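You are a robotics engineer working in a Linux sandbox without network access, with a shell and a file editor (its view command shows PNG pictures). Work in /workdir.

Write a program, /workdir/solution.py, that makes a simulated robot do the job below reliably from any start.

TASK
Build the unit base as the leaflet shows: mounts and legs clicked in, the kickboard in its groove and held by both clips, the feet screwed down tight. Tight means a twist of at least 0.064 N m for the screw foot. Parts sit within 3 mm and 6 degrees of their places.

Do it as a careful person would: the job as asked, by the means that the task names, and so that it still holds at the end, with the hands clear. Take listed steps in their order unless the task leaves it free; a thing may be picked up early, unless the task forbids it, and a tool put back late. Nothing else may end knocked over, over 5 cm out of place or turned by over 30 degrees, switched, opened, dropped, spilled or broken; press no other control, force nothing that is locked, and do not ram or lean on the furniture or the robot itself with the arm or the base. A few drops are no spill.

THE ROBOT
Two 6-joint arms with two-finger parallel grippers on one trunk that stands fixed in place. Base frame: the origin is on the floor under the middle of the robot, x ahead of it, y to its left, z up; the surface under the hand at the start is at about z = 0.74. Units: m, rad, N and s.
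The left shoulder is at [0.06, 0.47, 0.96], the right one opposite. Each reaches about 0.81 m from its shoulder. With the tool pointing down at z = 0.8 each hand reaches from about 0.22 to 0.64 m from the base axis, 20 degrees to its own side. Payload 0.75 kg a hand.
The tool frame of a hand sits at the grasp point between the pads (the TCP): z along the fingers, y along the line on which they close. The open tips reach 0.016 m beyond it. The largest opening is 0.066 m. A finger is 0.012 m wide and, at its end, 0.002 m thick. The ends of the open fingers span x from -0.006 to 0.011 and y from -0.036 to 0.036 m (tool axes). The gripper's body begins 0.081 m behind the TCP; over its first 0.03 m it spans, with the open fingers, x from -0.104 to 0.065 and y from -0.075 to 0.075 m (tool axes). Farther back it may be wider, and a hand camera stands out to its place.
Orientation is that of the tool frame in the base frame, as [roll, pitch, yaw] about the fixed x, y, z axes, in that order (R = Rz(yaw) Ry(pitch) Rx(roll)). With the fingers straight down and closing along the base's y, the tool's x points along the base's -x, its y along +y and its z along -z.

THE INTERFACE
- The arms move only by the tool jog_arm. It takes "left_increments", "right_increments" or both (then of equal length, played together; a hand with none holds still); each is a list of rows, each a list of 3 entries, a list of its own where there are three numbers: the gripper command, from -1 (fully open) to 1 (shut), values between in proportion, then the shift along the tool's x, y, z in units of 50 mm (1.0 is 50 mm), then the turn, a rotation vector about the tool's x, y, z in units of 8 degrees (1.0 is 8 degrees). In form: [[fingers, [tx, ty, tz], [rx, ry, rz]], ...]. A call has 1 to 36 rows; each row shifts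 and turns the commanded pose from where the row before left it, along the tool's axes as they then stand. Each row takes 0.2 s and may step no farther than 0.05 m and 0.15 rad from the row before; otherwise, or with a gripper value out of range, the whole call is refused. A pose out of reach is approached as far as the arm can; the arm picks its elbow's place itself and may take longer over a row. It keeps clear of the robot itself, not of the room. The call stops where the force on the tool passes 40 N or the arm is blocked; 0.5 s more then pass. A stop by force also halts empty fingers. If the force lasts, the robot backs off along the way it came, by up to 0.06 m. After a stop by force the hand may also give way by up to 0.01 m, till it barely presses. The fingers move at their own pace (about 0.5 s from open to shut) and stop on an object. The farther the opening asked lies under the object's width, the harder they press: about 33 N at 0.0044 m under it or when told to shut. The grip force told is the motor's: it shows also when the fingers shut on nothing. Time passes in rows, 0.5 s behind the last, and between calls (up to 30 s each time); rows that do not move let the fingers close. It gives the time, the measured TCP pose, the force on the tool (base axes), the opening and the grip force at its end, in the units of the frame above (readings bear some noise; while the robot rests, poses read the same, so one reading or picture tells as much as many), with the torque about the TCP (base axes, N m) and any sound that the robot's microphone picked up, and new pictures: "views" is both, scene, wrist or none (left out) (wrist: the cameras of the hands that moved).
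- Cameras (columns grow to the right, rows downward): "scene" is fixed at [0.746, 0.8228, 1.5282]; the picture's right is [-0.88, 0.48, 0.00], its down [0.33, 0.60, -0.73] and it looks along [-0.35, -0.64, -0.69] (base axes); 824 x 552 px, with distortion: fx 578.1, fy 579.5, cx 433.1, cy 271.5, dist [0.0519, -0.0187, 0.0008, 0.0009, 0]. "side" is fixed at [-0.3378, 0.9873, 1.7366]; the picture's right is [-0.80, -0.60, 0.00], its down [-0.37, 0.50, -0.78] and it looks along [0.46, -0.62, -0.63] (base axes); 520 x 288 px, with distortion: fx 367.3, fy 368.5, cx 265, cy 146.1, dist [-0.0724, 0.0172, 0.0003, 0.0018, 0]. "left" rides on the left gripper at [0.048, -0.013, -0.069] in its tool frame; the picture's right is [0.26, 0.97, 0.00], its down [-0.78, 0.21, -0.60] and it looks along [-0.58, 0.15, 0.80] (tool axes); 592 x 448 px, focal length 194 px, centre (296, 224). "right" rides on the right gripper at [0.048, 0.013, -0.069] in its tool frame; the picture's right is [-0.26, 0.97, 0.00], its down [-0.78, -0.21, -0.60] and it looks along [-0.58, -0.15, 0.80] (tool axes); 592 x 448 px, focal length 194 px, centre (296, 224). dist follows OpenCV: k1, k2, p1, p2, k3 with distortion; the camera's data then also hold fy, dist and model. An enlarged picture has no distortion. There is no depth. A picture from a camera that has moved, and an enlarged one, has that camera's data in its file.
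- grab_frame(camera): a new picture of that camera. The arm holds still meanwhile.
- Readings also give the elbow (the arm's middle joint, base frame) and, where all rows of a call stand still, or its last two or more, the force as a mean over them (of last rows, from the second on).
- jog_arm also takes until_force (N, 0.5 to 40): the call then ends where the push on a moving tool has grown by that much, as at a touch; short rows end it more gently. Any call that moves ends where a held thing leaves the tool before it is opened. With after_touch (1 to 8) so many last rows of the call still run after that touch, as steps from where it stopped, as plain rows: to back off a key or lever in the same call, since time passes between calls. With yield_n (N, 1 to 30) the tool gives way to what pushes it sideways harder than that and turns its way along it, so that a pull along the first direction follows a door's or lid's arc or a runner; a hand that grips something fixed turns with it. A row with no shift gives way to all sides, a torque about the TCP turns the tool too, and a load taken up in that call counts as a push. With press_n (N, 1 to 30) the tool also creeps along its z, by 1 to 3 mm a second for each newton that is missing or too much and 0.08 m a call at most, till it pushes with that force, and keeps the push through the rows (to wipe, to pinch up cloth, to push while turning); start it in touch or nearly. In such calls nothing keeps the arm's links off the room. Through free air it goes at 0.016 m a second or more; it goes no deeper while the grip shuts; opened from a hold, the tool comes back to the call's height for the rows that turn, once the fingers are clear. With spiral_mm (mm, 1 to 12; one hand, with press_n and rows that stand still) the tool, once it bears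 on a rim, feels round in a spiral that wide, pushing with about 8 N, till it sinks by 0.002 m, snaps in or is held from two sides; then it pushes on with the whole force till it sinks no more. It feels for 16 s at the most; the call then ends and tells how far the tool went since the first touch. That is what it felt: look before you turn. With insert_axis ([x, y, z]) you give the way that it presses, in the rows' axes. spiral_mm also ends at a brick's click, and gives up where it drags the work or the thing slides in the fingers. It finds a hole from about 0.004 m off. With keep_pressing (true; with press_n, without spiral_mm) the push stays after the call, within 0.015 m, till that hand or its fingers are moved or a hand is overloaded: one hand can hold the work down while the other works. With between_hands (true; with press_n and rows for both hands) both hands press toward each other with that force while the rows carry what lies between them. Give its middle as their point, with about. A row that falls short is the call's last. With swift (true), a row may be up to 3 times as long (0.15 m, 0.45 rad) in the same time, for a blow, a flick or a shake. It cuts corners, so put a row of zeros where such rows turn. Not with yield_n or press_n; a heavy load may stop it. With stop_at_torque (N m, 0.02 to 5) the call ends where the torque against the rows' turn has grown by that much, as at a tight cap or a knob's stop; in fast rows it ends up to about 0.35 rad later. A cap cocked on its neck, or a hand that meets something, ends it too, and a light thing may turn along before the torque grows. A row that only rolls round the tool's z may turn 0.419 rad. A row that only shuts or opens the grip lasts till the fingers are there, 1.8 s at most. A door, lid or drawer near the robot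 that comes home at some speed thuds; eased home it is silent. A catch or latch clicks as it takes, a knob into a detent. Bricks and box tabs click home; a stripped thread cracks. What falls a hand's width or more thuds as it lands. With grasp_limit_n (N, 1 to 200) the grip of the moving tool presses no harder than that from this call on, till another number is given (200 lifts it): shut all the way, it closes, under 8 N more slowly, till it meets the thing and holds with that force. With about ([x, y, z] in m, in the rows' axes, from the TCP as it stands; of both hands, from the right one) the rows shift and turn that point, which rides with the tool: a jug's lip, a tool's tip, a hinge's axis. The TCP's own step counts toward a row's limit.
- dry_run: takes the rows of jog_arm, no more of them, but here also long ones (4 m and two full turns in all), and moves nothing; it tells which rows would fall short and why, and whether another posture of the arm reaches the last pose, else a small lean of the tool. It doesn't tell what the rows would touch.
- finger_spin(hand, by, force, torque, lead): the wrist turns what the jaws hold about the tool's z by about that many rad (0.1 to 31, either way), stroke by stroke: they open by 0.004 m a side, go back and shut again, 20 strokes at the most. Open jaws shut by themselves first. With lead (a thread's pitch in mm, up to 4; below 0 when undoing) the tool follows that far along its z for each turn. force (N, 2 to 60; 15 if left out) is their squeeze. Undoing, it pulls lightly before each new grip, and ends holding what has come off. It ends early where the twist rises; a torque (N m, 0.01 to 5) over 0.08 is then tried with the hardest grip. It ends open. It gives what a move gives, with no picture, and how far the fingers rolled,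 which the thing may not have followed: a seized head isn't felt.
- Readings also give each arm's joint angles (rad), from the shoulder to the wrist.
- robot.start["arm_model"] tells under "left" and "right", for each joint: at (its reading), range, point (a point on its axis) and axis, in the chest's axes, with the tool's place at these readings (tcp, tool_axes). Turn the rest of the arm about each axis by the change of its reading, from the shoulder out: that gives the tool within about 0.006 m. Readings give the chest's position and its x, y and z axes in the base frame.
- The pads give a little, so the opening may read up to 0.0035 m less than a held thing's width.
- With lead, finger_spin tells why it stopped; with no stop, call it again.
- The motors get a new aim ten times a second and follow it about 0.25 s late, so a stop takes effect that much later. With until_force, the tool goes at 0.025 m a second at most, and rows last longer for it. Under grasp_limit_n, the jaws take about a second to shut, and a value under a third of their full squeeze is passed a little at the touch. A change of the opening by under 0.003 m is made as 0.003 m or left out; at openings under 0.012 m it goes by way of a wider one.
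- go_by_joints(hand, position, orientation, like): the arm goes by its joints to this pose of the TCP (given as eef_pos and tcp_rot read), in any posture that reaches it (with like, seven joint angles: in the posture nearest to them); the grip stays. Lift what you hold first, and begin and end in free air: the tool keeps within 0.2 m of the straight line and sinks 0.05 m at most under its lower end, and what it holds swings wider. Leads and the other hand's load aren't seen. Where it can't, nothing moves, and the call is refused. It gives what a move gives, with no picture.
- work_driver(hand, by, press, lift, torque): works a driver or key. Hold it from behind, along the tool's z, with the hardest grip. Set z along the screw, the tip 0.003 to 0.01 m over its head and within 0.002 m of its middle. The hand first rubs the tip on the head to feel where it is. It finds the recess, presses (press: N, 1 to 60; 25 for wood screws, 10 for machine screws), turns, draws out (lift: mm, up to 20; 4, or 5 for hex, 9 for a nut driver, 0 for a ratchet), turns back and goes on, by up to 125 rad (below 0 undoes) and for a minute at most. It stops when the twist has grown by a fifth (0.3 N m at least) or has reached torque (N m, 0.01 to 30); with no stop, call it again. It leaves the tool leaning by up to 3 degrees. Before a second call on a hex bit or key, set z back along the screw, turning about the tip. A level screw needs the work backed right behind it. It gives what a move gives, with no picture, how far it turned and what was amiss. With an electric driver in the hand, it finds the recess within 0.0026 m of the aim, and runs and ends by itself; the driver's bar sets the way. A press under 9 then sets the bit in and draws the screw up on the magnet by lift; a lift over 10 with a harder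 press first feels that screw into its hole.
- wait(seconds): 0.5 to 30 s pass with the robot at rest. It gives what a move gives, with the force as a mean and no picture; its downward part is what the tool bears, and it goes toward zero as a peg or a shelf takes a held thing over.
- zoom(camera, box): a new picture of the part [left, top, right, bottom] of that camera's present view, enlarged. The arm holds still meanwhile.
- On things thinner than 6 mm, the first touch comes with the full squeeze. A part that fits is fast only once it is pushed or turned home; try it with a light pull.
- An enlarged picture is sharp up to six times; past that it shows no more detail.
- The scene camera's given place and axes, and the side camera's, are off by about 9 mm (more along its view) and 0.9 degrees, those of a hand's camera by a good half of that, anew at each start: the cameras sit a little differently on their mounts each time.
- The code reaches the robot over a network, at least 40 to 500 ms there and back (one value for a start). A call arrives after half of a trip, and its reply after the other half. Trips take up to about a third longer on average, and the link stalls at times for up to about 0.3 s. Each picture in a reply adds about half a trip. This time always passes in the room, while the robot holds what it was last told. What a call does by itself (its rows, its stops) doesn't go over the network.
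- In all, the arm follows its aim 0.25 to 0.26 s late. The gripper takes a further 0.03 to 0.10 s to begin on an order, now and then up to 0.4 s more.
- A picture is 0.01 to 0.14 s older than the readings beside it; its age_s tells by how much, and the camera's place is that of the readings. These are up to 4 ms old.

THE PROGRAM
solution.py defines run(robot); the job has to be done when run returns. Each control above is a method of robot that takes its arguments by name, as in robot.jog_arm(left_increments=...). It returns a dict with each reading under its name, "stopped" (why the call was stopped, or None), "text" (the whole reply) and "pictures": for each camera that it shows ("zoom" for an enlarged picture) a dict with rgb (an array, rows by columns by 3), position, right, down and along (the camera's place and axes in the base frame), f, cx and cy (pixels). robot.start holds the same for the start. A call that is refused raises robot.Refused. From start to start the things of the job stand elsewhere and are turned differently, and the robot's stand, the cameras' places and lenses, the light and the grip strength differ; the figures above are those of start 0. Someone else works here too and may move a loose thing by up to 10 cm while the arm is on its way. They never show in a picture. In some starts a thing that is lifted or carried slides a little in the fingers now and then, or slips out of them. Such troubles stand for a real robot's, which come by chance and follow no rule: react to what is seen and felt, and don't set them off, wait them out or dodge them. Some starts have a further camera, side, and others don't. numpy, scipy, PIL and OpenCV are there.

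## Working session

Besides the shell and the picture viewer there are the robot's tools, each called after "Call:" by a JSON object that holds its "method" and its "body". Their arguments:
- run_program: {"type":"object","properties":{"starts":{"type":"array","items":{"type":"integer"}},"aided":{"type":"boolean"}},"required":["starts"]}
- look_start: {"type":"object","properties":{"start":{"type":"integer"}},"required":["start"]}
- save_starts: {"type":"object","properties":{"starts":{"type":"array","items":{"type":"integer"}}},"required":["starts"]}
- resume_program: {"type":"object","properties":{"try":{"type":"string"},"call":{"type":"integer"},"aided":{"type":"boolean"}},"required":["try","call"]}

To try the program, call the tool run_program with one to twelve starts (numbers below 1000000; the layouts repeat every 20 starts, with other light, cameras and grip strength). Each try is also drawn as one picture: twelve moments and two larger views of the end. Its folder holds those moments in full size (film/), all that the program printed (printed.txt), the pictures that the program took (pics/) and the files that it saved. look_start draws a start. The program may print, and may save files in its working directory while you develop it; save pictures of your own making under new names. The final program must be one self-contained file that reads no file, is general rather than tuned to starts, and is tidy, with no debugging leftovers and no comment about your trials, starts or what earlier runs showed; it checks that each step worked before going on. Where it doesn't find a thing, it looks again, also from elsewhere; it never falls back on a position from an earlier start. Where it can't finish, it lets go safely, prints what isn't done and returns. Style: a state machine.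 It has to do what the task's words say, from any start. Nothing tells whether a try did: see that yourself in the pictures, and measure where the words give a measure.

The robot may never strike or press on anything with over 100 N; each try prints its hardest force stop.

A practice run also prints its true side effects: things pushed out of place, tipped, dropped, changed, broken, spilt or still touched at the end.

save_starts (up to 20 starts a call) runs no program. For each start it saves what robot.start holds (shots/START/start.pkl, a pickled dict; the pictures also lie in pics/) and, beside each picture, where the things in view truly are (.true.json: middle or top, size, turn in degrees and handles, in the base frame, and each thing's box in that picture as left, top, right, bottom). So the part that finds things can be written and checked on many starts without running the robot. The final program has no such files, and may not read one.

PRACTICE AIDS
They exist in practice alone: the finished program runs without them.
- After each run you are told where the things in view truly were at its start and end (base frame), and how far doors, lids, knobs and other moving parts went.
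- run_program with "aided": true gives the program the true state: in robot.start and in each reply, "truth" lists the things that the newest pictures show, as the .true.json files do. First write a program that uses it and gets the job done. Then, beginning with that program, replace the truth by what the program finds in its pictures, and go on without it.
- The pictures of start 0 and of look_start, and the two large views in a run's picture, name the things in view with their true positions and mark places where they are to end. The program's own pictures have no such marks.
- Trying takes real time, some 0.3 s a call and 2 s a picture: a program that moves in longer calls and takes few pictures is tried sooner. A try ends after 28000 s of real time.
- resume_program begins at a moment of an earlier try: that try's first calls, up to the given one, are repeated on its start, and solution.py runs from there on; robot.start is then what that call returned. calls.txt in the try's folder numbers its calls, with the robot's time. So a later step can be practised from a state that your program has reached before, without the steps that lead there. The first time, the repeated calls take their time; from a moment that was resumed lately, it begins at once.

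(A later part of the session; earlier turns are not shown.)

```bash
cd /workdir && cat src/d_space.py src/g_plan.py
```

```text
# -------------------------------------------------------------------------------- free space

CELL = 0.0025
GRID_LOW, GRID_SHAPE = np.array([-0.1, -0.9]), (440, 720)
GRID = GRID_LOW + CELL * np.stack(np.indices(GRID_SHAPE), -1)


def fill_hull(image, points, value=1):
    """Paints the convex hull of (column, row) points."""
    corners = np.round(np.clip(points, -8000, 8000) * 16).astype(np.int32)
    cv2.fillConvexPoly(image, cv2.convexHull(corners), value, shift=4)
    return image


def grown(image, radius):
    size = 2 * int(round(radius)) + 1
    return cv2.dilate(image, cv2.getStructuringElement(cv2.MORPH_ELLIPSE, (size, size)))


def footprint(points):
    """The grid cells under the convex hull of some points."""
    cells = (points[:, 1::-1] - GRID_LOW[::-1]) / CELL
    return fill_hull(np.zeros(GRID_SHAPE, np.uint8), cells) > 0


def look_up(image, points):
    """The values of a grid map under some points."""
    cells = np.round((points[..., :2] - GRID_LOW) / CELL).astype(int)
    cells = np.clip(cells, 0, np.array(GRID_SHAPE) - 1)
    return image[cells[..., 0], cells[..., 1]]


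def bare_ground():
    """Heights of the table and of the robot's own stand."""
    heights = np.full(GRID_SHAPE, TABLE, np.float32)
    heights[GRID[..., 0] < 0.175] = 0.835
    heights[np.hypot(GRID[..., 0] - 0.06, abs(GRID[..., 1]) - 0.47) < 0.075] = 1.0
    return heights


def finger_points(opening):
    """Points on the two fingers, in the tool frame."""
    points = []
    for back in (0, 4, 9, 15, 22, 31, 42, 55, 70):
        half, thick = 5 + 0.29 * back, 2.5 + 0.48 * back
        points += [(3 + x * half, side * (500 * opening + y * thick), 15.5 - back)
                   for x in (-1, 0, 1) for y in (0, 1) for side in (-1, 1)]
    return np.array(points) / 1000


BODY_POINTS = np.concatenate([
    block(np.linspace(-104, 65, 9), np.linspace(-75, 75, 8), [-81]),
    block((-104, -20, 65), (-75, 0, 75), [-111]),
    block((35, 55, 72), (-35, 0, 35), [-56]),
    block((-45, 45), (-45, 45), (-160, -230))])


class Space:
    """A height map of all that the hand, the forearm and a carried part have to stay above."""

    def __init__(self, ground, solids):
        self.heights = ground.copy()
        for points in solids:
            under = footprint(points)
            self.heights[under] = np.maximum(self.heights[under], points[:, 2].max())
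        self.maps = {margin: grown(self.heights, margin / 1000 / CELL) for margin in (2, 7, 12, 25)}
        self.maps['above'] = np.maximum(self.maps[25], 0.81)

    def gap(self, points, margin):
        """The least height of points over all that lies within a margin (mm) beside them."""
        return (points[..., 2] - look_up(self.maps[margin], points)).min(-1)

    @staticmethod
    def _body(arm, q):
        forearm = place(arm.elbow(q), block(np.linspace(60, 300, 7), (-30, 30), [0]))
        return np.concatenate([place(arm.tool_at(q), BODY_POINTS), forearm - 0.045 * Z], -2)

    def crowding(self, arm, q, opening):
        """A cost for postures that come close to things; infinite where they would touch."""
        fingers, body = place(arm.tool_at(q), finger_points(opening)), self._body(arm, q)
        cost = (0.6 * (self.gap(fingers, 7) < 0) + 0.15 * (self.gap(fingers, 12) < 0)
                + np.clip(1 - self.gap(body, 25) / 0.02, 0, 1))
        return np.where((self.gap(fingers, 2) > 0) & (self.gap(body, 12) > 0.004), cost, np.inf)

    def headroom(self, arm, q, margin):
        """The least height over things along a path, for the arm and for what it carries."""
        hand = np.concatenate([finger_points(arm.opening or 0.05), *arm.load])
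        return np.minimum(self.gap(place(arm.tool_at(q), hand), margin),
                          self.gap(self._body(arm, q), margin)).min(-1)

    @staticmethod
    def _climb(arm, q, height):
        """The path from a posture up to a height, drawn in as far as the reach asks."""
        tool = arm.tool_at(q)
        inward = unit((arm.shoulder - spot(tool)) * [1, 1, 0])
        rise = max(height - tool[2, 3], 0)
        for pull in (0.0, 0.01, 0.02, 0.04, 0.06, 0.09, 0.12, -0.03, -0.06):
            top = at(*(rise * Z + pull * inward)) @ tool
            if np.isfinite(arm.strain(arm.joints_for(top))):
                path = np.vstack([q, arm.joints_for(straight(tool, top, 0.012))])
                if abs(np.diff(path, axis=0)).max() < 0.4:
                    return path
        return q[None]

    def route(self, arm, goal):
        """Three legs to a posture: up, across at the lowest clear height, and down."""
        best, best_room = None, -np.inf
        for height in np.arange(0.80, 1.13, 0.02):
            up, down = self._climb(arm, arm.goal, height), self._climb(arm, goal, height)[::-1]
            probe = arm.forward(np.linspace(up[-1], down[0], 20))
            length = sum(max(norm(step[:3]), 0.22 * norm(step[3:]))
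                         for step in map(step_of, inv(probe[:-1]) @ probe[1:]))
            across = np.linspace(up[-1], down[0], int(length / 0.012) + 2)
            room = min(self.headroom(arm, across, 'above') - 0.025,
                       self.headroom(arm, np.vstack([up, down]), 2) + 0.004)
            if room > best_room + 0.002:
                best, best_room = (up, across, down), room
            if room >= 0:
                break
        return best


# ------------------------------------------------------------------------------------ planning

TURNS = rz(np.arange(36) * np.pi / 18)
LEANS = np.array([0] + [sign * lean for lean in (10, 20, 30, 40, 50, 60, 75, 90, 110, 130)
                        for sign in (1, -1)])
HOVER = 0.02
LIFT = at(z=0.045)
STROKE = np.linspace(-2.7, 2.7, 39)
KICKBOARD_LEAN = at(y=-0.004) @ rx(0.15) @ at(y=0.008)


@dataclass(eq=False)
class Move:
    """One pick and put. It ends in a seat, or else on the floor board for a new grasp."""
    arm: Arm
    part: Part
    held: np.ndarray  # the part's pose in the tool frame
    width: float
    goal: np.ndarray  # the part's pose at the end, in the floor board's frame
    seat: Seat
    failures: int = 0
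    landings: list = field(default_factory=list)  # where it has come down on the seat's rim


class Grips:
    """The ways to take a kind of part: tool poses in the part's frame, up to its own symmetry."""

    def __init__(self, kind):
        turns = ([0] if kind.round else [0, 180] if kind is KICKBOARD
                 else [side + skew for side in (90, 270) for skew in (0, -15, 15, -30, 30)])
        rows = [(turn, lean, height, width) for height, width, steepest in kind.holds
                for lean in LEANS[abs(LEANS) <= steepest] for turn in turns]
        turn, lean, height, self.widths = np.array(rows, float).T
        self.kind = kind
        self.tools = rz(np.radians(turn)) @ at(z=height) @ ry(np.radians(180 - lean)) @ at(*-PAD)
        self.penalty = 0.15 * (height != height[0]) + 0.3 * np.sin(2 * np.radians(turn)) ** 2

    def rate(self, arms, space, pose, hover):
        """For each arm and grip, the least cost of holding the part at a pose, and the tool there.

        hover: a displacement of the part that has to be in reach as well.
        """
        tools = pose @ TURNS[:None if self.kind.round else 1, None] @ self.tools
        costs = np.zeros((len(arms),) + tools.shape[:2])
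        for arm, cost in zip(arms, costs):
            q = arm.joints_for(tools)
            cost += (0.6 * arm.strain(q) + 0.6 * arm.strain(arm.joints_for(hover @ tools))
                     + 0.5 * (1 + tools[..., 2, 2]) + 2 * tools[..., 2, 1] ** 2)
            cost[tools[..., 2, 2] > -0.4] = np.inf
            for width in set(self.widths):
                check = np.isfinite(cost) & (self.widths == width)
                cost[check] += space.crowding(arm, q[check], width + JAW_ROOM)
        return costs.min(1), tools[costs.argmin(1), np.arange(len(self.tools))]

    def rate_resting(self, arms, space, pose):
        return self.rate(arms, space, pose, LIFT)

    def rate_seat(self, arms, space, pose):
        """As rate, for pressing the part into a seat, which is surer with an upright tool."""
        lean = pose @ KICKBOARD_LEAN @ inv(pose) if self.kind is KICKBOARD else np.eye(4)
        costs, tools = self.rate(arms, space, pose, at(z=self.kind.entry + HOVER) @ lean)
        return costs + 1.7 * (1 + tools[..., 2, 2]) + 0.2 * (tools[..., 2, 0] > 0.05), tools


def stations(kind, space, floor):
    """Free places on the floor board where a part can be set down, upright or on its side."""
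    if kind is KICKBOARD:
        return []
    ways = [(0, 0)] if kind.round else [(0, yaw) for yaw in np.arange(4) * np.pi / 2]
    poses = [floor @ at(x, y) @ kind.resting(*way) for way in ways
             for x, y in lattice((-0.09, -0.045, 0, 0.045, 0.09), (-0.055, 0.01, 0.08))]
    poses += [floor @ at(0, y) @ kind.resting(tilt, yaw) for tilt in kind.tilts if 80 < tilt < 120
              for y in (-0.035, 0.05) for yaw in np.arange(12) * np.pi / 6]
    return [pose for pose in poses
            if space.gap(place(pose, kind.corners) * [1, 1, 0], 25) > -FLOOR_TOP - 0.004]


def plan_move(work, parts, seats):
    """The first move on the cheapest way of one of the parts into one of the seats."""
    grips, floor = Grips(parts[0].kind), work.floor
    space = work.space(without=parts if len(parts) == 1 else ())
    ends = [(seat, work.seat_pose(seat)) for seat in seats]
    costs, tools = zip(*(grips.rate_seat(work.arms, space, pose) for _, pose in ends))
    takes = [grips.rate_resting(work.arms, work.space(without=[part]), part.pose) for part in parts]
    takes = [(cost + grips.penalty + 0.4 * part.failures * work.random.random(cost.shape), tool)
             for part, (cost, tool) in zip(parts, takes)]
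    places = stations(grips.kind, space, floor)
    if places and min((cost + np.min(costs, 0)).min() for cost, _ in takes) > 1.2:
        rests, rest_tools = zip(*(grips.rate_resting(work.arms, space, pose) for pose in places))
        rests = np.array(rests) + 0.5 * grips.penalty
        onward = np.min(costs, 0)
        for _ in range(3):
            puts = rests + 1.0 + (rests + onward).min((1, 2), keepdims=True)
            onward = np.minimum(onward, puts.min(0))
        ends += [(None, pose) for pose in places]
        costs, tools = costs + tuple(puts), tools + rest_tools
    totals = np.array([cost + np.array(costs) for cost, _ in takes])
    which, end, side, grip = np.unravel_index(totals.argmin(), totals.shape)
    if np.isinf(totals.min()):
        raise Trouble(f'there is no way to take a {grips.kind.name} to its seat')
    held = inv(takes[which][1][side, grip]) @ parts[which].pose
    return Move(work.arms[side], parts[which], held, grips.widths[grip],
                inv(floor) @ tools[end][side, grip] @ held, ends[end][0])


def plan_put(work, move, seats):
    """Gives the part in hand a new goal: a seat, else a free place, else where it came from."""
    grips, space, arms = Grips(move.part.kind), work.space(), [move.arm]
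    grips.tools, grips.widths = inv(move.held)[None], np.array([move.width])
    options = [(0, seat, grips.rate_seat(arms, space, work.seat_pose(seat))) for seat in seats]
    options += [(5, None, grips.rate_resting(arms, space, pose))
                for pose in stations(grips.kind, space, work.floor)]
    options += [(20, None, (np.zeros((1, 1)), (move.part.pose @ grips.tools)[None]))]
    _, move.seat, (_, tools) = min(options, key=lambda option: option[0] + option[2][0].item())
    move.goal = inv(work.floor) @ tools[0, 0] @ move.held


def plan_hold(work, seats, shift=np.zeros(3)):
    """The best way to take hold of the part in one of some seats, and to keep it over a shift."""
    options = []
    for seat in seats:
        grips, pose = Grips(seat.kind), work.floor @ (seat.local if seat.done else seat.seen)
        costs, tools = grips.rate(work.arms, work.space(without=[seat]), pose, at(*shift) @ LIFT)
        costs += grips.penalty + 2 * (1 + tools[..., 2, 2])
        side, grip = np.unravel_index(costs.argmin(), costs.shape)
        lever = spot(pose) - spot(work.floor)
        options.append((costs.min() + 8 * norm(np.cross(lever, unit(shift))[2]) - 3 * lever @ unit(shift),
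                        Move(work.arms[side], Part(seat.kind, pose), inv(tools[side, grip]) @ pose,
                             grips.widths[grip], seat.local, seat)))
    cost, move = min(options, key=lambda option: option[0], default=(np.inf, None))
    return move if np.isfinite(cost) else None


def likeliest_mouth(play, landings):
    """Where a seat's mouth most likely is, now that some places were found to be rim."""
    places = play * lattice(*[np.linspace(-5, 5, 31)] * 2, [0])

    def opens_at(points):
        return np.exp(-(norm((points[..., None, :] - places)[..., :2], axis=-1) / play) ** 4)

    belief = np.exp(-norm(places, axis=1) / 0.0005)
    for landing in landings:
        belief *= 1 - 0.85 * opens_at(landing)
    return places[(opens_at(places) @ belief).argmax()]


def screwing_posture(arm, foot):
    """The posture at the start of a stroke: the tool's axis on that of an upright foot."""
    return np.r_[arm.joints_for(arm.facing(spot(foot) + (FOOT.holds[0][0] + PAD[2]) * Z))[:5], STROKE[0]]


def plan_screwing(work, seat):
    """The arm that can turn the foot in a seat, or None."""
    def strain(arm):
        return arm.strain(screwing_posture(arm, at(z=0.02) @ work.floor @ seat.local))
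    arm = min(work.arms, key=strain)
    return arm if np.isfinite(strain(arm)) else None


def plan_shift(work):
    """A clear shift of the floor board that brings its open seats within easy reach, or None."""
    shifts = lattice(np.arange(-36, 13) * 0.005, np.arange(-28, 29) * 0.005, [0])
    seats = [seat for seat in work.seats if not seat.done and seat.kind in (KICKBOARD, FOOT)]
    points = np.array([spot(work.seat_pose(seat), (0, -0.02 * (seat.kind is KICKBOARD), 0))
                       for seat in seats])
    reach = np.array([norm((points + shifts[:, None] - arm.shoulder)[..., :2], axis=2)
                      for arm in work.arms]).min(0)
    only_feet = all(seat.kind is FOOT for seat in seats)
    easy_reach, nearest, worth = (0.555, 0.325, 0.004) if only_feet else (0.6, 0.345, 0.02)
    beyond = norm(np.maximum(reach - easy_reach, 0), axis=1)

    loose = Space(work.ground, [solid for part in work.parts
                                for solid in solids_of(part.kind, part.pose)])
    cells = CELL * (np.stack(np.indices((181, 181)), -1) - 90)
    stamp = np.float32((abs(cells @ work.floor[:2, :2]) < FLOOR_HALF + 0.008).all(-1))
    overlap = cv2.filter2D(np.float32(loose.heights > TABLE + 0.002), -1, stamp)
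    swept = look_up(overlap, spot(work.floor) + shifts[:, None] * np.linspace(0, 1, 30)[:, None])
    holes = place(work.floor, np.pad(HOLES, ((0, 0), (0, 1)))) + shifts[:, None]
    borne = look_up(ndimage.binary_erosion(work.table, iterations=5), holes).all(1)
    clear = (borne & (np.diff(swept, axis=1) < 0.5).all(1)
             & (work.floor[0, 3] + shifts[:, 0] > nearest))

    best = np.where(clear, beyond + 0.03 * norm(shifts, axis=1), np.inf).argmin()
    now = beyond[norm(shifts, axis=1).argmin()]
    if clear[best] and now > 0.015 and now - beyond[best] > worth:
        return shifts[best]
    return None


def plan_drag(work):
    """A hold on a bare mount or leg and the next stretch to drag the floor board, or None."""
    tops = {tuple(seat.local[:2, 3]): seat for seat in work.seats if seat.filled}
    handles = [seat for seat in tops.values() if seat.done and seat.kind.snaps]
    shift = plan_shift(work) if handles else None
    if shift is None:
        return None
    shift = shift / np.ceil(norm(shift) / 0.07)
    move = plan_hold(work, handles, shift)
    return move and (move, shift)
```

```bash
cd /workdir && cat src/k_builder.py
```

```text
# ------------------------------------------------------------------------- the state machine

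MOST_TROUBLES = 30
SEEN_BEFORE = (0.008, 0.008, 0.005, 0.15, 0.15, 0.3)
SEEN_CLOSELY = (0.003, 0.003, 0.001, 0.01, 0.01, 0.03)
IN_THE_JAWS = (0.003, 0.0008, 0.003, 0.015, 0.08, 0.02)
IN_ITS_SEAT = (0.003, 0.003, 0.005, 0.03, 0.03, 0.1)


def floor_is_sure(fit, matched=200):
    return fit.matched >= matched and fit.share >= 0.75


class Builder(Workplace):
    """Each state is a method that does one step, checks it, and returns the next state."""

    def __init__(self, robot):
        super().__init__(robot)
        self.first_views = []
        self.move = None   # the pick and put that is under way
        self.seat = None   # the filled seat that is being checked or finished
        self.doubt = None  # the place around which parts may have moved
        self.troubles = 0

    def step(self, state):
        try:
            return state()
        except (Trouble, self.robot.Refused) as trouble:
            print(f'{state.__name__}: {trouble}')
            self.troubles += 1
            return (self.recover if self.troubles < MOST_TROUBLES
                    else None if state == self.finish else self.finish)

    # Getting to know the place

    def make_ready(self):
        """Parks both arms and gets to know their joints."""
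        for arm in self.arms:
            self.park(arm)
            arm.measure_play()
        return self.find_floor

    def find_floor(self):
        """Looks for the floor board, first in the middle of the table and then all over it."""
        for reach in (0.2, 0.35, 0.8):
            targets = TABLE_POINTS[norm(TABLE_POINTS[:, :2] - (0.43, 0), axis=1) < reach]
            for arm in (arm for arm in self.arms if not arm.load):
                for view in self.views(arm, targets, 3):
                    if self.spot_floor(view):
                        return self.choose if self.first_views else self.calibrate
        raise Trouble('the floor board is not to be seen')

    def spot_floor(self, view):
        """Whether a view shows the floor board, where it was or anywhere else."""
        before = self.floor
        for anywhere in ([True] if before is None else [False, True]):
            if anywhere:
                self.floor = find_floor(view, before).pose
            fit = self.fit_floor([view], (12, 7, 4, 3), FREE)
            if floor_is_sure(fit, 130 if self.first_views else 200):
                self.floor = levelled(fit.pose)
                return True
        self.floor = before
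        return False

    def calibrate(self):
        """Views the floor board from many postures to learn where hands and cameras truly are."""
        sightings = []
        for arm in self.arms:
            first = len(sightings)
            for view in self.views(arm, place(self.floor, FLOOR_EDGES.points), 13, least=0.6):
                fit = fit_floor_widely(view, [self.floor])
                if not floor_is_sure(fit):
                    fit = find_floor(view, self.floor)
                if floor_is_sure(fit):
                    sightings.append((view, view.to_camera @ fit.pose, fit.doubt))
                    self.floor, misses = calibrate(self.arms, sightings, self.floor)
            if len(sightings) - first < 8:
                raise Trouble('too few clear views of the floor board')
        if np.percentile(misses, 85) > 2.5:
            raise Trouble('the views of the floor board disagree')
        self.first_views = [view for view, *_ in sightings]
        for view in self.first_views:
            view.update()
        for arm in self.arms:
            learn_colours(arm, [view for view in self.first_views if view.arm is arm], self.floor)
        return self.survey

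    def survey(self):
        """Looks for the loose parts: around a place in doubt, or else all over the table."""
        centre, radius = (spot(self.floor), 2.0) if self.doubt is None else (self.doubt, 0.17)

        def near(points):
            return norm(points[..., :2] - centre[:2], axis=-1) < radius

        targets, views, self.doubt = TABLE_POINTS[near(TABLE_POINTS)], [], None
        for arm in self.arms[::-1]:
            own = targets[targets[:, 1] * arm.sign > -0.1]
            if len(own) > 0.4 * len(targets):
                views += self.views(arm, own, 10 if radius > 1 else 5)
        filled = carve(views, self.floor)
        if self.table is None:
            self.table = find_table(filled)
            self.ground = Space(np.maximum(bare_ground(), find_leaflet(filled, self.table)),
                                find_holders(self.first_views + views, self.table)).heights
        self.parts = [part for part in self.parts if not near(spot(part.pose))]
        found = find_parts(views, filled, self.table & near(GRID) & (self.ground < 0.8),
                           self.space(parts=False).heights, self.things(), self.missing())
        self.parts += found
        self.ground = Space(self.ground, [
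            place(part.pose, KICKBOARD_STAND) for part in found
            if part.kind is KICKBOARD and tilt_of(part.pose) < 0.2]).heights
        return self.survey if self.missing() and radius < 1 else self.choose

    def missing(self):
        """The kinds of the parts that are neither seated nor known to lie somewhere."""
        kinds = [seat.kind for seat in self.seats if not seat.filled]
        for part in self.parts:
            kinds.remove(part.kind)
        return kinds

    # Deciding

    def open_seats(self):
        """The seats that are not done in the first step of the leaflet that has any."""
        seats = [seat for seat in self.seats if not seat.done]
        return [seat for seat in seats if seat.kind is seats[0].kind]

    def choose(self):
        """Decides what to do next."""
        seats = self.open_seats()
        empty = [seat for seat in seats if not seat.filled]
        if self.move:
            plan_put(self, self.move, empty if self.move.failures < 2 else [])
            return self.carry
        if self.seat:
            return self.check
        if self.doubt is not None or self.table is None:
            return self.survey
        if not seats:
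            return self.finish
        for self.seat in seats:
            if self.seat.filled and self.seat.kind is not FOOT:
                return self.regrip
            if self.seat.filled and plan_screwing(self, self.seat):
                return self.tighten
        self.seat = None
        staged = [part for part in self.parts
                  if (abs(spot(inv(self.floor) @ part.pose)[:2]) < FLOOR_HALF).all()]
        if not staged and plan_drag(self):
            return self.drag_floor
        parts = ([part for part in staged if part.kind is seats[0].kind]
                 or [part for part in self.parts if part.kind is seats[0].kind])
        if not parts or not empty:
            raise Trouble(f'no {seats[0].kind.name} is in sight or in reach')
        self.move = plan_move(self, parts, empty)
        return self.examine

    # Picking and putting

    def examine(self):
        """Looks closely at the chosen part, and plans again from what is seen."""
        part = self.move.part
        kind, self.doubt = part.kind, spot(part.pose)
        views = self.close_views(self.move.arm, kind, part.pose, part)
        others, support = self.things(without=[part]), self.space(parts=False).heights
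        guesses = [part.pose] + [part.pose @ kind.flip] * (kind in (LEG, FOOT))
        fit = max((fit_resting(kind, guess, views, others, support, SEEN_BEFORE)
                   for guess in guesses), key=lambda fit: fit.matched * fit.share)
        if fit.share < 0.65:
            raise Trouble(f'the {kind.name} is not where it was')
        part.pose = fit.pose
        self.move = plan_move(self, [part], [seat for seat in self.open_seats() if not seat.filled])
        return self.pick

    def approach(self, move):
        """Brings the open jaws over a part, and finds the part once more from there."""
        arm, part = move.arm, move.part
        self.travel(arm, arm.joints_for(LIFT @ part.pose @ inv(move.held)))
        arm.set_jaws(move.width + JAW_ROOM)
        view = self.close_up(arm, place(part.pose, part.kind.corners))
        fit = fit_part(part.kind, part.pose, [view], self.things(without=[part, move.seat]),
                       SEEN_CLOSELY, max(part.pose[2, 3], TABLE) if tilt_of(part.pose) < 0.3 else 0)
        if fit.matched > 0 and fit.share < 0.5:
            raise Trouble(f'the {part.kind.name} is not under the hand')
        part.pose = fit.pose

    def grasp(self, move):
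        """Comes down around a part and shuts the jaws on it."""
        arm, tool = move.arm, move.part.pose @ inv(move.held)
        arm.settle(at(z=0.032) @ tool, PAD, 0.001)
        arm.slide(tool)
        if norm(arm.miss(tool)) > 0.005:
            raise Trouble(f'the fingers do not get around the {move.part.kind.name}')
        move.held = at(*(tool[:3, :3].T @ arm.miss(tool)) * [1, 0, 1]) @ move.held
        arm.set_jaws(0)
        if not arm.holds(move.width):
            raise Trouble(f'the {move.part.kind.name} is not between the jaws')
        arm.load, arm.sounds = solids_of(move.part.kind, move.held), []

    def pick(self):
        """Takes the part and lifts it."""
        move = self.move
        self.approach(move)
        self.grasp(move)
        self.parts.remove(move.part)
        self.doubt = None
        move.arm.slide(at(z=0.03) @ move.arm.tool())
        return self.carry

    def tool_for(self, offset):
        """The tool pose that puts the held part at its goal, displaced in the goal's own axes."""
        return self.floor @ self.move.goal @ offset @ inv(self.move.held)

    def height(self):
        """How far the held part is above its goal."""
        move = self.move
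        return (spot(move.arm.tool() @ move.held) - spot(self.floor @ move.goal))[2]

    def see_held(self):
        """Finds how the part lies in the jaws, where it may have slid or turned."""
        move, kind = self.move, self.move.part.kind
        if not move.arm.holds(move.width):
            raise Trouble(f'the {kind.name} has left the jaws')
        view = self.close_up(move.arm, place(move.arm.tool() @ move.held, kind.corners))
        tool, best = move.arm.tool(), Fit(move.held)
        others = [thing for thing in self.things() if thing[0].colour == kind.colour]
        for drop, turn in ((0, 0), (0.007, 0), (0, 0.2), (0, -0.2), (0.014, 0)):
            guess = at(z=-drop) @ tool @ at(*PAD) @ ry(turn) @ at(*-PAD) @ move.held
            fit = fit_part(kind, guess, [view], others, IN_THE_JAWS, axes=tool)
            best = max(best, fit, key=lambda fit: fit.share)
            if best.share > 0.8:
                break
        if best.share < 0.5:
            raise Trouble(f'the {kind.name} is not seen in the jaws')
        move.held = inv(tool) @ best.pose
        move.arm.load = solids_of(kind, move.held)

    def carry(self):
        """Brings the part high over its goal, and looks at it and at the floor board."""
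        move, kind = self.move, self.move.part.kind
        tool = at(z=0.03 + (kind.entry if move.seat else 0.015)) @ self.tool_for(np.eye(4))
        if move.seat and kind.snaps:
            tool = self.beside(move.arm, tool, spot(self.seat_pose(move.seat), kind.entry * Z))
        self.travel(move.arm, move.arm.joints_for(tool))
        move.arm.rest()
        self.track_floor([self.view(move.arm)])
        self.see_held()
        return (self.set_down if not move.seat else self.slot_in if kind is KICKBOARD
                else self.insert)

    def set_down(self):
        """Stands or lays the part on the floor board, to be taken in another way."""
        move = self.move
        tool, middle = self.tool_for(np.eye(4)), spot(move.held, move.part.kind.middle)
        move.arm.settle(at(z=0.006) @ tool, middle, 0.001)
        move.arm.slide(at(z=-0.0007) @ tool, 0.003)
        move.part.pose = at(z=-self.height()) @ move.arm.tool() @ move.held
        self.parts.append(move.part)
        return self.release

    def insert(self):
        """Lowers the part into its seat; where it lands on the rim, it tries another place."""
        move, kind = self.move, self.move.part.kind
        for _ in range(4 if kind is MOUNT else 2):
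            goal = self.floor @ at(*likeliest_mouth(kind.play, move.landings)) @ move.goal
            hover = at(z=kind.entry + 0.005) @ goal @ inv(move.held)
            move.arm.settle(hover, spot(move.held), 0.0003 + 0.4 * kind.play)
            for height in np.r_[np.arange(kind.entry - 0.005, 0.002, -0.007), 0]:
                move.arm.slide(at(z=height) @ goal @ inv(move.held), 0.003)
                if self.height() > height + 0.003:
                    break
            if self.height() < kind.caught:
                return self.press
            move.landings.append(spot(inv(self.floor) @ move.arm.tool() @ move.held) - spot(move.goal))
            move.arm.slide(hover)
        if len(move.landings) > (15 if kind is MOUNT else 7):
            raise Trouble(f'the {kind.name} does not go in')
        return self.carry

    def slot_in(self):
        """Sets the leaning kickboard on the groove's edge, slides it in and rights it."""
        arm = self.move.arm
        for _ in range(3):
            arm.reach(self.tool_for(at(z=0.014) @ KICKBOARD_LEAN), 0.0015, 4, spot(self.move.held))
            for offset in (at(z=0.001) @ KICKBOARD_LEAN, at(y=-0.007, z=-0.002) @ KICKBOARD_LEAN,
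                           at(y=-0.002, z=-0.002), at(z=-0.003)):
                arm.slide(self.tool_for(offset), 0.0015)
                self.height()
            if self.height() < KICKBOARD.caught:
                return self.press
            arm.slide(self.tool_for(at(z=0.025)))
            self.see_held()
        raise Trouble('the kickboard does not go into the groove')

    def press(self):
        """Presses the part home, harder and harder where it has to snap in."""
        move, seat = self.move, self.move.seat
        try:
            for force in (12, 17, 22, 26, 30, 34) if seat.kind.snaps else (8,):
                if not move.arm.has_heard('snap'):
                    move.arm.push(-force * Z)
        except Trouble as stop:
            print(f'press: {stop}')
        seat.snapped = seat.snapped or move.arm.has_heard('snap')
        seat.filled, self.seat = True, seat
        return self.release

    def release(self):
        """Unloads the arm, opens the jaws and lifts them clear."""
        arm, self.move = self.move.arm, None
        arm.load = []
        arm.let_go()
        arm.slide(at(z=0.032) @ arm.tool_at(arm.goal))
        return self.choose

    # Finishing a filled seat

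    def check(self):
        """Looks at how the part sits in its seat."""
        seat, self.seat = self.seat, None
        kind, arm = seat.kind, self.active or self.nearest_arm(self.seat_pose(seat))
        views = self.close_views(arm, kind, self.seat_pose(seat), seat, 2 if kind is KICKBOARD else 1)
        self.track_floor(views if kind is KICKBOARD else [self.view(arm)])
        fit = self.fit_seated(seat, views)
        seat.seen = inv(self.floor) @ fit.pose
        off = step_of(inv(seat.local) @ seat.seen)
        seat.filled = fit.share > 0.55 and norm(off[:2]) < 0.012
        if not seat.filled:
            self.doubt = spot(fit.pose)
            raise Trouble(f'the {kind.name} is not in its seat')
        seat.checks += 1
        sits = abs(off[2]) < 0.0022 and norm(off[:2]) < 0.0012 + 0.0004 * seat.checks
        seat.done = kind is not FOOT and sits and (seat.snapped or not kind.snaps)
        if seat.checks > 4 and not seat.done and kind is not FOOT:
            raise Trouble(f'the {kind.name} does not go home')
        if kind is KICKBOARD:
            aim_clips(self.seats, seat.seen)
        return self.choose

    def nearest_arm(self, pose):
        return min(self.arms, key=lambda arm: norm(arm.shoulder - spot(pose)))

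    def fit_seated(self, seat, views):
        pose, others = self.seat_pose(seat), self.things(without=[seat])
        above = max(pose[2, 3] + seat.kind.entry * (seat.kind is not CLIP), FLOOR_TOP)
        best = Fit(pose)
        for rise in np.arange(0, seat.kind.entry, 0.008):
            fit = fit_part(seat.kind, pose @ at(z=rise), views, others, IN_ITS_SEAT, above)
            best = max(best, fit, key=lambda fit: fit.share)
            if best.share > 0.85:
                break
        return best

    def regrip(self):
        """Takes hold of a part that is not quite home, and moves it there."""
        seat = self.seat
        self.move = move = plan_hold(self, [seat])
        self.approach(move)
        self.grasp(move)
        off = spot(move.part.pose) - spot(self.seat_pose(seat))
        tool = at(*-off * [1, 1, 0]) @ move.arm.tool()
        move.arm.reach(tool, 0.0005, 4)
        return self.press

    def tighten(self):
        """Screws a foot down in strokes, with a grip so light that it slips once the foot is tight."""
        seat = self.seat
        arm = plan_screwing(self, seat)
        self.travel(arm, screwing_posture(arm, at(z=0.03) @ self.floor @ seat.seen))
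        arm.set_jaws(FULL_OPENING)
        self.track_floor([self.view(arm)])
        for stroke in range(9):
            foot = self.floor @ seat.local @ at(z=seat.seen[2, 3] - seat.local[2, 3])
            start = arm.tool_at(screwing_posture(arm, foot))
            if stroke == 0 or norm(arm.miss(start, np.zeros(3))) > 0.003:
                arm.slide(at(z=0.02) @ arm.tool_at(arm.goal) if stroke else arm.tool_at(arm.goal))
                arm.roll(STROKE[0])
                arm.settle(at(z=0.02) @ start, np.zeros(3), 0.0007)
                arm.slide(start)
            arm.roll(STROKE[0])
            arm.set_jaws(0, limit=10)
            if not arm.holds(FOOT.holds[0][1]):
                raise Trouble('the foot is not between the jaws')
            sink = min(FOOT_PITCH * np.ptp(STROKE) / 2 / np.pi, seat.seen[2, 3] - FOOT_TIGHT) + 0.001
            path = arm.joints_for(at(z=np.linspace(0, -sink, len(STROKE))) @ arm.tool_at(arm.goal))
            arm.follow(np.c_[path[:, :5], STROKE])
            twist = arm.read('wrist_torque')[2]
            arm.let_go()
            before = seat.seen[2, 3]
            fit = fit_part(FOOT, foot @ at(z=-sink / 2), [self.close_up(arm, place(foot, FOOT.corners))],
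                           [], IN_ITS_SEAT, FLOOR_TOP + 0.0895)
            if fit.share < 0.5:
                raise Trouble('the foot is not seen on its leg')
            seat.seen = inv(self.floor) @ fit.pose
            print('  stroke', round(twist, 2), (spot(seat.seen) * 1e3).round(1), round(fit.share, 2))
            if seat.seen[2, 3] < FOOT_TIGHT + 0.0015 and before - seat.seen[2, 3] < 0.001:
                seat.done, self.seat = True, None
                arm.slide(at(z=0.025) @ arm.tool_at(arm.goal))
                return self.choose
        raise Trouble('the foot does not come tight')

    def drag_floor(self):
        """Drags the floor board by a seated part, to bring the open seats within reach."""
        move, shift = plan_drag(self)
        arm = move.arm
        self.approach(move)
        self.grasp(move)
        arm.load, start = [], arm.tool()
        arm.force = 10 * unit(shift)
        for tool in straight(start, at(*shift) @ start, 0.015):
            arm.reach(tool, 0.004, 2)
        self.floor = at(*(spot(arm.tool(), PAD) - spot(start, PAD)) * [1, 1, 0]) @ self.floor
        arm.trim = np.zeros(6)
        arm.let_go()
        arm.slide(at(z=0.032) @ arm.tool_at(arm.goal))
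        return self.find_floor

    # Trouble and the end

    def recover(self):
        """Gets the hand clear after trouble, and notes what has to be looked at again."""
        arm, move = self.active, self.move
        if move:
            move.failures += 1
            move.part.failures += 1
            if move.arm.load and not move.arm.holds(move.width):
                self.doubt, self.seat = spot(move.arm.tool()), move.seat
                move.arm.load = []
            if not move.arm.load or self.seat:
                self.move, move.arm.load = None, []
        if arm and arm.load:
            arm.push(np.zeros(3))
        elif arm:
            arm.let_go()
        if arm:
            self.park(arm)
        return self.find_floor

    def finish(self):
        """Sets down what is still held, parks the arms and tells what is left to do."""
        if self.move and self.move.arm.load:
            plan_put(self, self.move, [])
            for state in (self.carry, self.set_down, self.release):
                state()
        if self.active:
            self.active.let_go()
            self.park(self.active)
        return None


def run(robot):
    builder = Builder(robot)
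    state = builder.make_ready
    while state:
        state = builder.step(state)
    left = [seat.kind.name for seat in builder.seats if not seat.done]
    print('Not done: ' + ', '.join(left) if left else 'The unit base is built.')
```

```bash
cd /workdir && cat src/h_robot.py src/f_find.py
```

```text
# ------------------------------------------------------------------------ moving and looking

TABLE_POINTS = lattice(np.arange(0.2, 0.82, 0.03), np.arange(-0.75, 0.76, 0.03), [TABLE + 0.02])
ON_THE_TABLE = (0.001, 0.001, 0.0007, 0.003, 0.003, 0.005)


class Workplace:
    """The arms, what is known of the things on the table, and the ways to move and look."""

    def __init__(self, robot):
        self.robot = robot
        self.arms = [Arm(robot, 'left'), Arm(robot, 'right')]
        for arm in self.arms:
            arm.sight = View(robot.start['pictures'][arm.side], arm)
        self.active = None
        self.random = np.random.default_rng(0)
        self.floor = self.table = None
        self.seats, self.parts = make_seats(), []
        self.ground = np.maximum(bare_ground(), np.where(GRID[..., 0] < 0.58, 0.86, 0.94))
        self.ground = self.ground.astype(np.float32)

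    # What is known

    def seat_pose(self, seat):
        pose = self.floor @ seat.local
        if seat.kind is FOOT and seat.done:
            pose = pose @ at(z=FOOT_TIGHT - seat.local[2, 3])
        return pose

    def things(self, without=()):
        """Kind and pose of each seated or loose part."""
        return ([(seat.kind, self.seat_pose(seat)) for seat in self.seats
                 if seat.filled and seat not in without]
                + [(part.kind, part.pose) for part in self.parts if part not in without])

    def space(self, without=(), parts=True):
        solids = [] if self.floor is None else [place(self.floor, FLOOR_BLOCK)]
        for kind, pose in self.things(without) if parts else ():
            solids += solids_of(kind, pose)
        return Space(self.ground, solids)

    # Moving

    def travel(self, arm, goal):
        """Brings an arm to a posture, over everything, once the other arm has made room."""
        if self.active not in (arm, None):
            self.park(self.active)
        self.active = arm
        arm.force, arm.trim = np.zeros(3), np.zeros(6)
        up, across, down = self.space().route(arm, arm.within_range(goal))
        if len(up) > 2:
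            arm.follow(up[1:])
        arm.anchor()
        arm.follow(np.vstack([across[::2], across[-1]]))
        if len(down) > 2:
            arm.follow(down[1:])

    def park(self, arm):
        self.active = arm
        self.travel(arm, arm.joints_for(arm.facing(np.array([0.36, 0.53 * arm.sign, 1.04]))))
        self.active = None

    # Looking

    def view(self, arm):
        return View(self.robot.grab_frame(camera=arm.side)['pictures'][arm.side], arm)

    def close_up(self, arm, points):
        """An enlarged picture of some points."""
        size = arm.sight.size
        pixels = arm.sight.project(place(inv(arm.tool() @ arm.eye), points))
        low, high = np.clip([pixels.min(0) - 18, pixels.max(0) + 18], 0, size)
        half = size / 2 * np.clip(((high - low) / size).max(), 0.2, 1)
        middle = np.clip((low + high) / 2, half, size - half)
        box = np.r_[middle - half, middle + half].tolist()
        return View(self.robot.zoom(camera=arm.side, box=box)['pictures']['zoom'], arm)

    def outlooks(self, arm, tools, targets):
        """The safe postures among some tool poses, their cameras' places and what they show."""
        postures, space, sight = arm.joints_for(np.array(tools)), self.space(), arm.sight
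        postures = postures[arm.strain(postures) < 0.5]
        postures = postures[space.headroom(arm, postures[:, None], 25) > 0.03]
        if not len(postures):
            raise Trouble('no place to look from')
        cameras = arm.tool_at(postures) @ arm.eye
        shown = sight.shows(place(sight.camera @ inv(cameras), targets), sight.hidden)
        return postures, spot(cameras), shown

    def beside(self, arm, tool, point):
        """A tool pose near a given one, from which a point is seen well clear of the load."""
        tools = at(*place(TURNS[::2], [0.055 * X])[:, 0].T) @ tool
        postures, sight = arm.joints_for(tools), arm.sight
        pixels = sight.project(place(inv(tools @ arm.eye), [point]))
        hand = sight.project(place(inv(arm.eye), np.vstack([*arm.load, finger_points(0.035)])))
        room = np.min([norm(pixels - hand, axis=2).min(1), *(pixels[:, 0].T - 10),
                       *(sight.size * [1, 0.55] - pixels[:, 0]).T], 0)
        merit = np.minimum(room, 45) - 10 * arm.strain(postures)
        merit[self.space().headroom(arm, postures[:, None], 7) < 0.005] = -np.inf
        return tools[merit.argmax()] if np.isfinite(merit.max()) else tool

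    def visit(self, arm, postures):
        """Goes to each of some postures, with open jaws, and comes to rest there."""
        for q in postures:
            self.travel(arm, q)
            arm.opening = FULL_OPENING
            arm.rest()
            yield q

    def views(self, arm, targets, count, least=0.0):
        """Yields wide views of the targets, from postures unlike each other."""
        draws = self.random.uniform([0.22, -0.08, 0.92, -0.4, -0.4, -1.7],
                                    [0.66, 0.62, 1.06, 0.6, 0.4, 1.7], (900, 6))
        draws[:, 1] *= arm.sign
        postures, eyes, shown = self.outlooks(
            arm, [arm.facing(draw[:3], *draw[3:]) for draw in draws], targets)
        distance = norm(targets - eyes[:, None], axis=2)
        worth = shown * np.minimum(0.36 / distance, 1) ** 3 * (shown.mean(1)[:, None] >= least)
        traits = np.c_[eyes / 0.25, postures[:, 3:] / 2.5]
        need, novelty, chosen = np.ones(len(targets)), np.ones(len(postures)), []
        for _ in range(count):
            best = (np.sqrt(worth @ need) * novelty).argmax()
            chosen.append(postures[best])
            need = need * (1 - 0.5 * worth[best])
            novelty = np.minimum(novelty, norm(traits - traits[best], axis=1))
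        for _ in self.visit(arm, sorted(chosen, key=lambda q: q[0] * arm.sign)):
            yield self.view(arm)

    def close_views(self, arm, kind, pose, thing, count=2):
        """Enlarged, slanting and unhindered views of a part or a filled seat, from several sides."""
        middle, corners = spot(pose, kind.middle), place(pose, kind.corners)
        draws = self.random.uniform([-0.14, -0.04, 0.06, -0.6, -0.6, -2.6],
                                    [0.08, 0.04, 0.2, 0.9, 0.6, 2.6], (1500, 6))
        targets = corners[::len(corners) // 24]
        postures, eyes, shown = self.outlooks(
            arm, [arm.facing(middle, *draw[3:]) @ at(*-draw[:3]) for draw in draws], targets)
        rays = eyes[:, None] - targets
        along = targets[:, None] + unit(rays)[:, :, None] * np.linspace(0.02, 0.15, 14)[:, None]
        clear = self.space(without=[thing]).gap(along, 2) > 0
        ways, distance = unit(eyes - middle), norm(eyes - middle, axis=1)
        worth = (0.01 + (shown & clear).mean(1)) ** 2 * np.exp(
            -((ways[:, 2] - 0.7) / 0.35) ** 2 - 3 * distance - 0.1 * norm(postures - arm.goal, axis=1))
        chosen = []
        for _ in range(count):
            chosen.append(postures[worth.argmax()])
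            worth = worth * np.minimum(norm(ways - ways[worth.argmax()], axis=1), 0.8)
        return [self.close_up(arm, corners) for _ in self.visit(arm, chosen)]

    def fit_floor(self, views, reaches, spread):
        """Fits the floor board near where it was, leaving out what the parts hide."""
        solids = [solid for thing in self.things() for solid in solids_of(*thing)]
        masks = [view.hidden | grown(view.cover(solids + view.load), 5) for view in views]
        return fit_edges(FLOOR_EDGES, views, levelled(self.floor), spread, reaches, masks)

    def track_floor(self, views):
        """Follows the floor board, which may have slid a little."""
        for reaches, looseness in (((5, 3, 2), 1), ((20, 12, 7, 4, 2), [10, 10, 1, 1, 1, 10])):
            fit = self.fit_floor(views, reaches, np.multiply(ON_THE_TABLE, looseness))
            if fit.share > 0.8 or fit.expected < 20:
                self.floor = fit.pose
                return
        raise Trouble('the floor board is not where it was')


# ---------------------------------------------------------------------------- finding things

VOXEL = 2 * CELL
LEVELS = TABLE + VOXEL * (np.arange(36) + 0.5)
COLOURS = ('black', 'grey', 'orange', 'green', 'pale')
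AT_REST = (0.01, 0.01, 0.004, 0.004, 0.004, 0.3)


def carve(views, floor):
    """How surely each voxel over the table is filled with each colour, or is bare."""
    votes = np.zeros((len(LEVELS), *GRID[::2, ::2].shape[:2], len(COLOURS) + 1), np.float32)
    for view in views:
        board = view.likeness('white') * view.cover([place(floor, FLOOR_BLOCK)])
        image = np.dstack([view.likeness(colour) * (1 - board) for colour in COLOURS]
                          + [view.likeness('wood') + board]) * (1 - view.hidden[..., None])
        for level, height in enumerate(LEVELS):
            points = level_points(height)
            distance = norm(points - spot(view.camera), axis=-1)
            weight = view.shows(points, view.hidden) * np.minimum(0.3 / distance, 1) ** 4
            votes[level] += sample(image, view.pixels(points)) * weight[..., None]
    bare, other = votes[..., -1], votes[..., :4].sum(-1)
    filled = {colour: votes[..., k] / (0.7 * votes[..., k] + 0.3 * np.maximum(other, votes[..., 4])
                                       + 2 * bare + 0.15) for k, colour in enumerate(COLOURS)}
    return filled | {'bare': bare / (votes.sum(-1) + 0.02)}


def fine(cells):
    """A map of voxel columns on the finer grid."""
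    return cells.repeat(2, 0).repeat(2, 1)


def find_table(filled):
    """The grid cells of the table top, as far as it was seen."""
    wood = cv2.morphologyEx(np.uint8(filled['bare'][0] > 0.6), cv2.MORPH_OPEN, np.ones((9, 9)))
    return footprint(GRID[fine(wood) > 0])


def find_leaflet(filled, table):
    """Heights over the large pale thing on the table: a tent that rises from its near edge."""
    pale = (filled['pale'][0] > 0.4) & ndimage.binary_erosion(table[::2, ::2], iterations=4)
    base = fine(cv2.morphologyEx(np.uint8(pale), cv2.MORPH_OPEN, np.ones((13, 13)))) > 0
    if not base.any():
        return np.zeros(GRID_SHAPE)
    depth = CELL * np.cumsum(grown(np.uint8(footprint(GRID[base])), 4), 0, dtype=float)
    return np.minimum(TABLE + 2 * depth, 0.94)


def find_holders(views, allowed):
    """The wooden blocks that hold mounts and feet; they are a little lighter than the table."""
    total, count = 0.0, 1e-3
    for view in views:
        bright = shades(view)[..., 2] - view.arm.wood[2]
        seen, shown = seen_from_above(view, np.dstack([bright, view.likeness('wood')]), 0.7565)
        distance = norm(level_points(TABLE) - spot(view.camera), axis=-1)
        weight = shown * (seen[..., 1] > 0.8) * (distance < 0.45)
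        total, count = total + weight * seen[..., 0], count + weight
    wood = np.float32(count > 1.5)
    cells = VOXEL * (np.stack(np.indices((57, 57)), -1) - 28)
    yaws, scores = np.radians(np.arange(0, 90, 5)), []
    for yaw in yaws:
        local, sides = cells @ rz(yaw)[:2, :2], []
        for along, out in ((X, Y), (X, -Y), (Y, X), (Y, -X)):
            means = []
            for middle in (0.066, 0.086):
                strip = np.float32((abs(local @ along[:2]) < 0.07)
                                   & (abs(local @ out[:2] - middle) < 0.008))
                means.append(cv2.filter2D(np.float32(total / count * wood), -1, strip)
                             / (cv2.filter2D(wood, -1, strip) + 8))
            sides.append(np.tanh((means[0] - means[1]) / 0.3))
        scores.append((np.mean(sides, 0) + np.min(sides, 0)) / 2)
    best = np.max(scores, 0) * (cv2.blur(wood, (27, 27)) > 0.6) * allowed[::2, ::2]
    peaks = np.argwhere((best > 0.42) & (best == ndimage.maximum_filter(best, 55)))
    peaks = sorted(peaks, key=lambda peak: best[tuple(peak)])[-2:]
    return [place(at(*GRID[2 * row, 2 * column], TABLE)
                  @ rz(yaws[np.argmax(scores, 0)[row, column]]), HOLDER) for row, column in peaks]


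def voxels_of(points):
    """Level, row and column of the voxels that hold some points."""
    cells = np.round((points - [*GRID_LOW, LEVELS[0]]) / VOXEL).astype(int)[..., [2, 0, 1]]
    return np.clip(cells, 0, [len(LEVELS) - 1, GRID_SHAPE[0] // 2 - 1, GRID_SHAPE[1] // 2 - 1])


def probes_of(kind):
    """Points within a part, and points in a shell around it."""
    low, high = kind.corners.min(0) - 0.012, kind.corners.max(0) + 0.012
    points = np.random.default_rng(0).uniform(low, high, (4000, 3))
    planes = [ConvexHull(piece).equations for piece in kind.pieces]
    outside = np.min([(points @ plane[:, :3].T + plane[:, 3]).max(1) for plane in planes], 0)
    return points[outside < 0][:200], points[(outside > 0.004) & (outside < 0.011)][:200]


def proposals(kind, tilt, filled, allowed):
    """(score, pose) for the ways in which a part at some tilt fits the filled voxels."""
    places = GRID[::2, ::2][allowed[::2, ::2] & (filled[2:7].max(0) > 0.4)]
    places = np.concatenate([np.c_[places, np.full(len(places), z)] for z in (0.743, FLOOR_TOP)])
    turns = 1 if kind.round and tilt % 180 == 0 else 72 if kind is KICKBOARD else 18
    inner, shell = probes_of(kind)
    for yaw in np.arange(turns) * 2 * np.pi / turns:
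        pose = kind.resting(tilt, yaw)
        inside, around = (filled[tuple(voxels_of(places[:, None] + place(pose, points)).T)]
                          for points in (inner, shell))
        scores = inside.mean(0) - 0.7 * around.mean(0)
        yield from zip(scores[scores > 0.17], at(*places[scores > 0.17].T) @ pose)


def unlike(kind, poses):
    """The first few poses that differ clearly from each other; a leg also end for end."""
    chosen, axis = [], 2 if kind.round else 1
    for pose in poses[:300]:
        if all(pose[:3, axis] @ other[:3, axis] < 0.85 or abs(pose - other)[2, 3] > 0.01
               for other in chosen):
            chosen += [pose, pose @ kind.flip] if kind is LEG else [pose]
    return chosen[:10 if kind is CLIP else 4]


def masks_for(kind, pose, views, others):
    """For each view, the pixels in which other things hide a part or look like it."""
    masks = []
    for view in views:
        distance = norm(spot(pose, kind.middle) - spot(view.camera))
        cover = view.cover(solid for other, where in others for solid in solids_of(other, where)
                           if other.colour == kind.colour
                           or norm(solid.mean(0) - spot(view.camera)) < distance)
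        masks.append(view.hidden | grown(cover, 1 + 0.006 * view.f))
    return masks


def fit_part(kind, guess, views, others, spread, above=0.0, axes=np.eye(4)):
    return fit_edges(PartEdges(kind, above), views, guess, spread, (7, 4, 2.5, 1.5),
                     masks_for(kind, guess, views, others), axes)


def fit_resting(kind, guess, views, others, support, spread=AT_REST):
    """Fits a part that rests on something; the fit is void where the part would float."""
    under = support[footprint(place(guess, kind.corners))]
    fit = fit_part(kind, guess, views, others, spread, np.median(under) - 0.002)
    lowest = place(fit.pose, kind.corners)[:, 2].min()
    return fit if TABLE - 0.006 < lowest < under.max() + 0.0065 else Fit(guess)


def merit(kind, fit):
    """Ranks fits. A foot's stem is seldom seen, so a foot is rather taken to stand on it."""
    return fit.matched * fit.share * (1.3 if kind is FOOT and tilt_of(fit.pose) < 1.2 else 1.0)


def turn_rails(pose, views):
    """The kickboard's pose, turned so that its rails lie on the side where dark is seen."""
    def darkness(pose):
        faces = place(pose, block((-108, -92, 92, 108), [15], (52, 64, 76)))
        return np.median([0] + [sample(view.likeness('black'), view.pixels(faces)[None]).mean()
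                                for view in views if view.shows(faces, view.hidden).mean() > 0.4
                                and spot(inv(pose) @ view.camera)[1] > 0.04])
    return max(pose, pose @ rz(np.pi), key=darkness)


def find_parts(views, filled, allowed, support, seated, wanted):
    """The wanted loose parts. The likeliest place is checked against the edges, then the next."""
    ways = [(kind, tilt) for kind in KINDS if kind in wanted for tilt in kind.tilts]
    options = sorted(((score, way, pose) for way in ways
                      for score, pose in proposals(*way, filled[way[0].colour], allowed)),
                     key=lambda option: -option[0])
    middles = np.array([spot(pose, way[0].middle) for _, way, pose in options]).reshape(-1, 3)
    colours = np.array([way[0].colour for _, way, _ in options])
    found, wanted = [], list(wanted)

    def near(kind, pose):
        local = place(inv(pose), middles)
        beyond = local - np.clip(local, kind.corners.min(0), kind.corners.max(0))
        return norm(beyond, axis=1) < 0.011

    def best_fit(group, least):
        middle = middles[group[:1]]
        close = sorted((view for view in views if view.shows(middle, view.hidden)[0]),
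                       key=lambda view: norm(spot(view.camera) - middle))[:6]
        fits = [(way[0], fit_resting(way[0], guess, close, seated + found, support))
                for way in ways if way[0] in wanted
                for guess in unlike(way[0], [options[k][2] for k in group if options[k][1] == way])]
        return max(((kind, fit) for kind, fit in fits if fit.share > least and fit.matched > 60),
                   key=lambda pair: merit(*pair), default=(None, None))

    for least in (0.72, 0.55):
        unexplained = np.ones(len(options), bool)
        for kind, pose in seated + found:
            unexplained &= ~near(kind, pose)
        for _ in range(len(wanted) + 8):
            unexplained &= np.isin(colours, [kind.colour for kind in wanted])
            if not unexplained.any():
                break
            _, (kind, _), pose = options[unexplained.argmax()]
            group = np.flatnonzero(unexplained & near(kind, pose) & (colours == kind.colour))
            unexplained[group] = False
            kind, fit = best_fit(group, least)
            if fit:
                found.append((kind, turn_rails(fit.pose, views) if kind is KICKBOARD else fit.pose))
                wanted.remove(kind)
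                unexplained &= ~near(kind, fit.pose)
    return [Part(kind, pose) for kind, pose in found]
```

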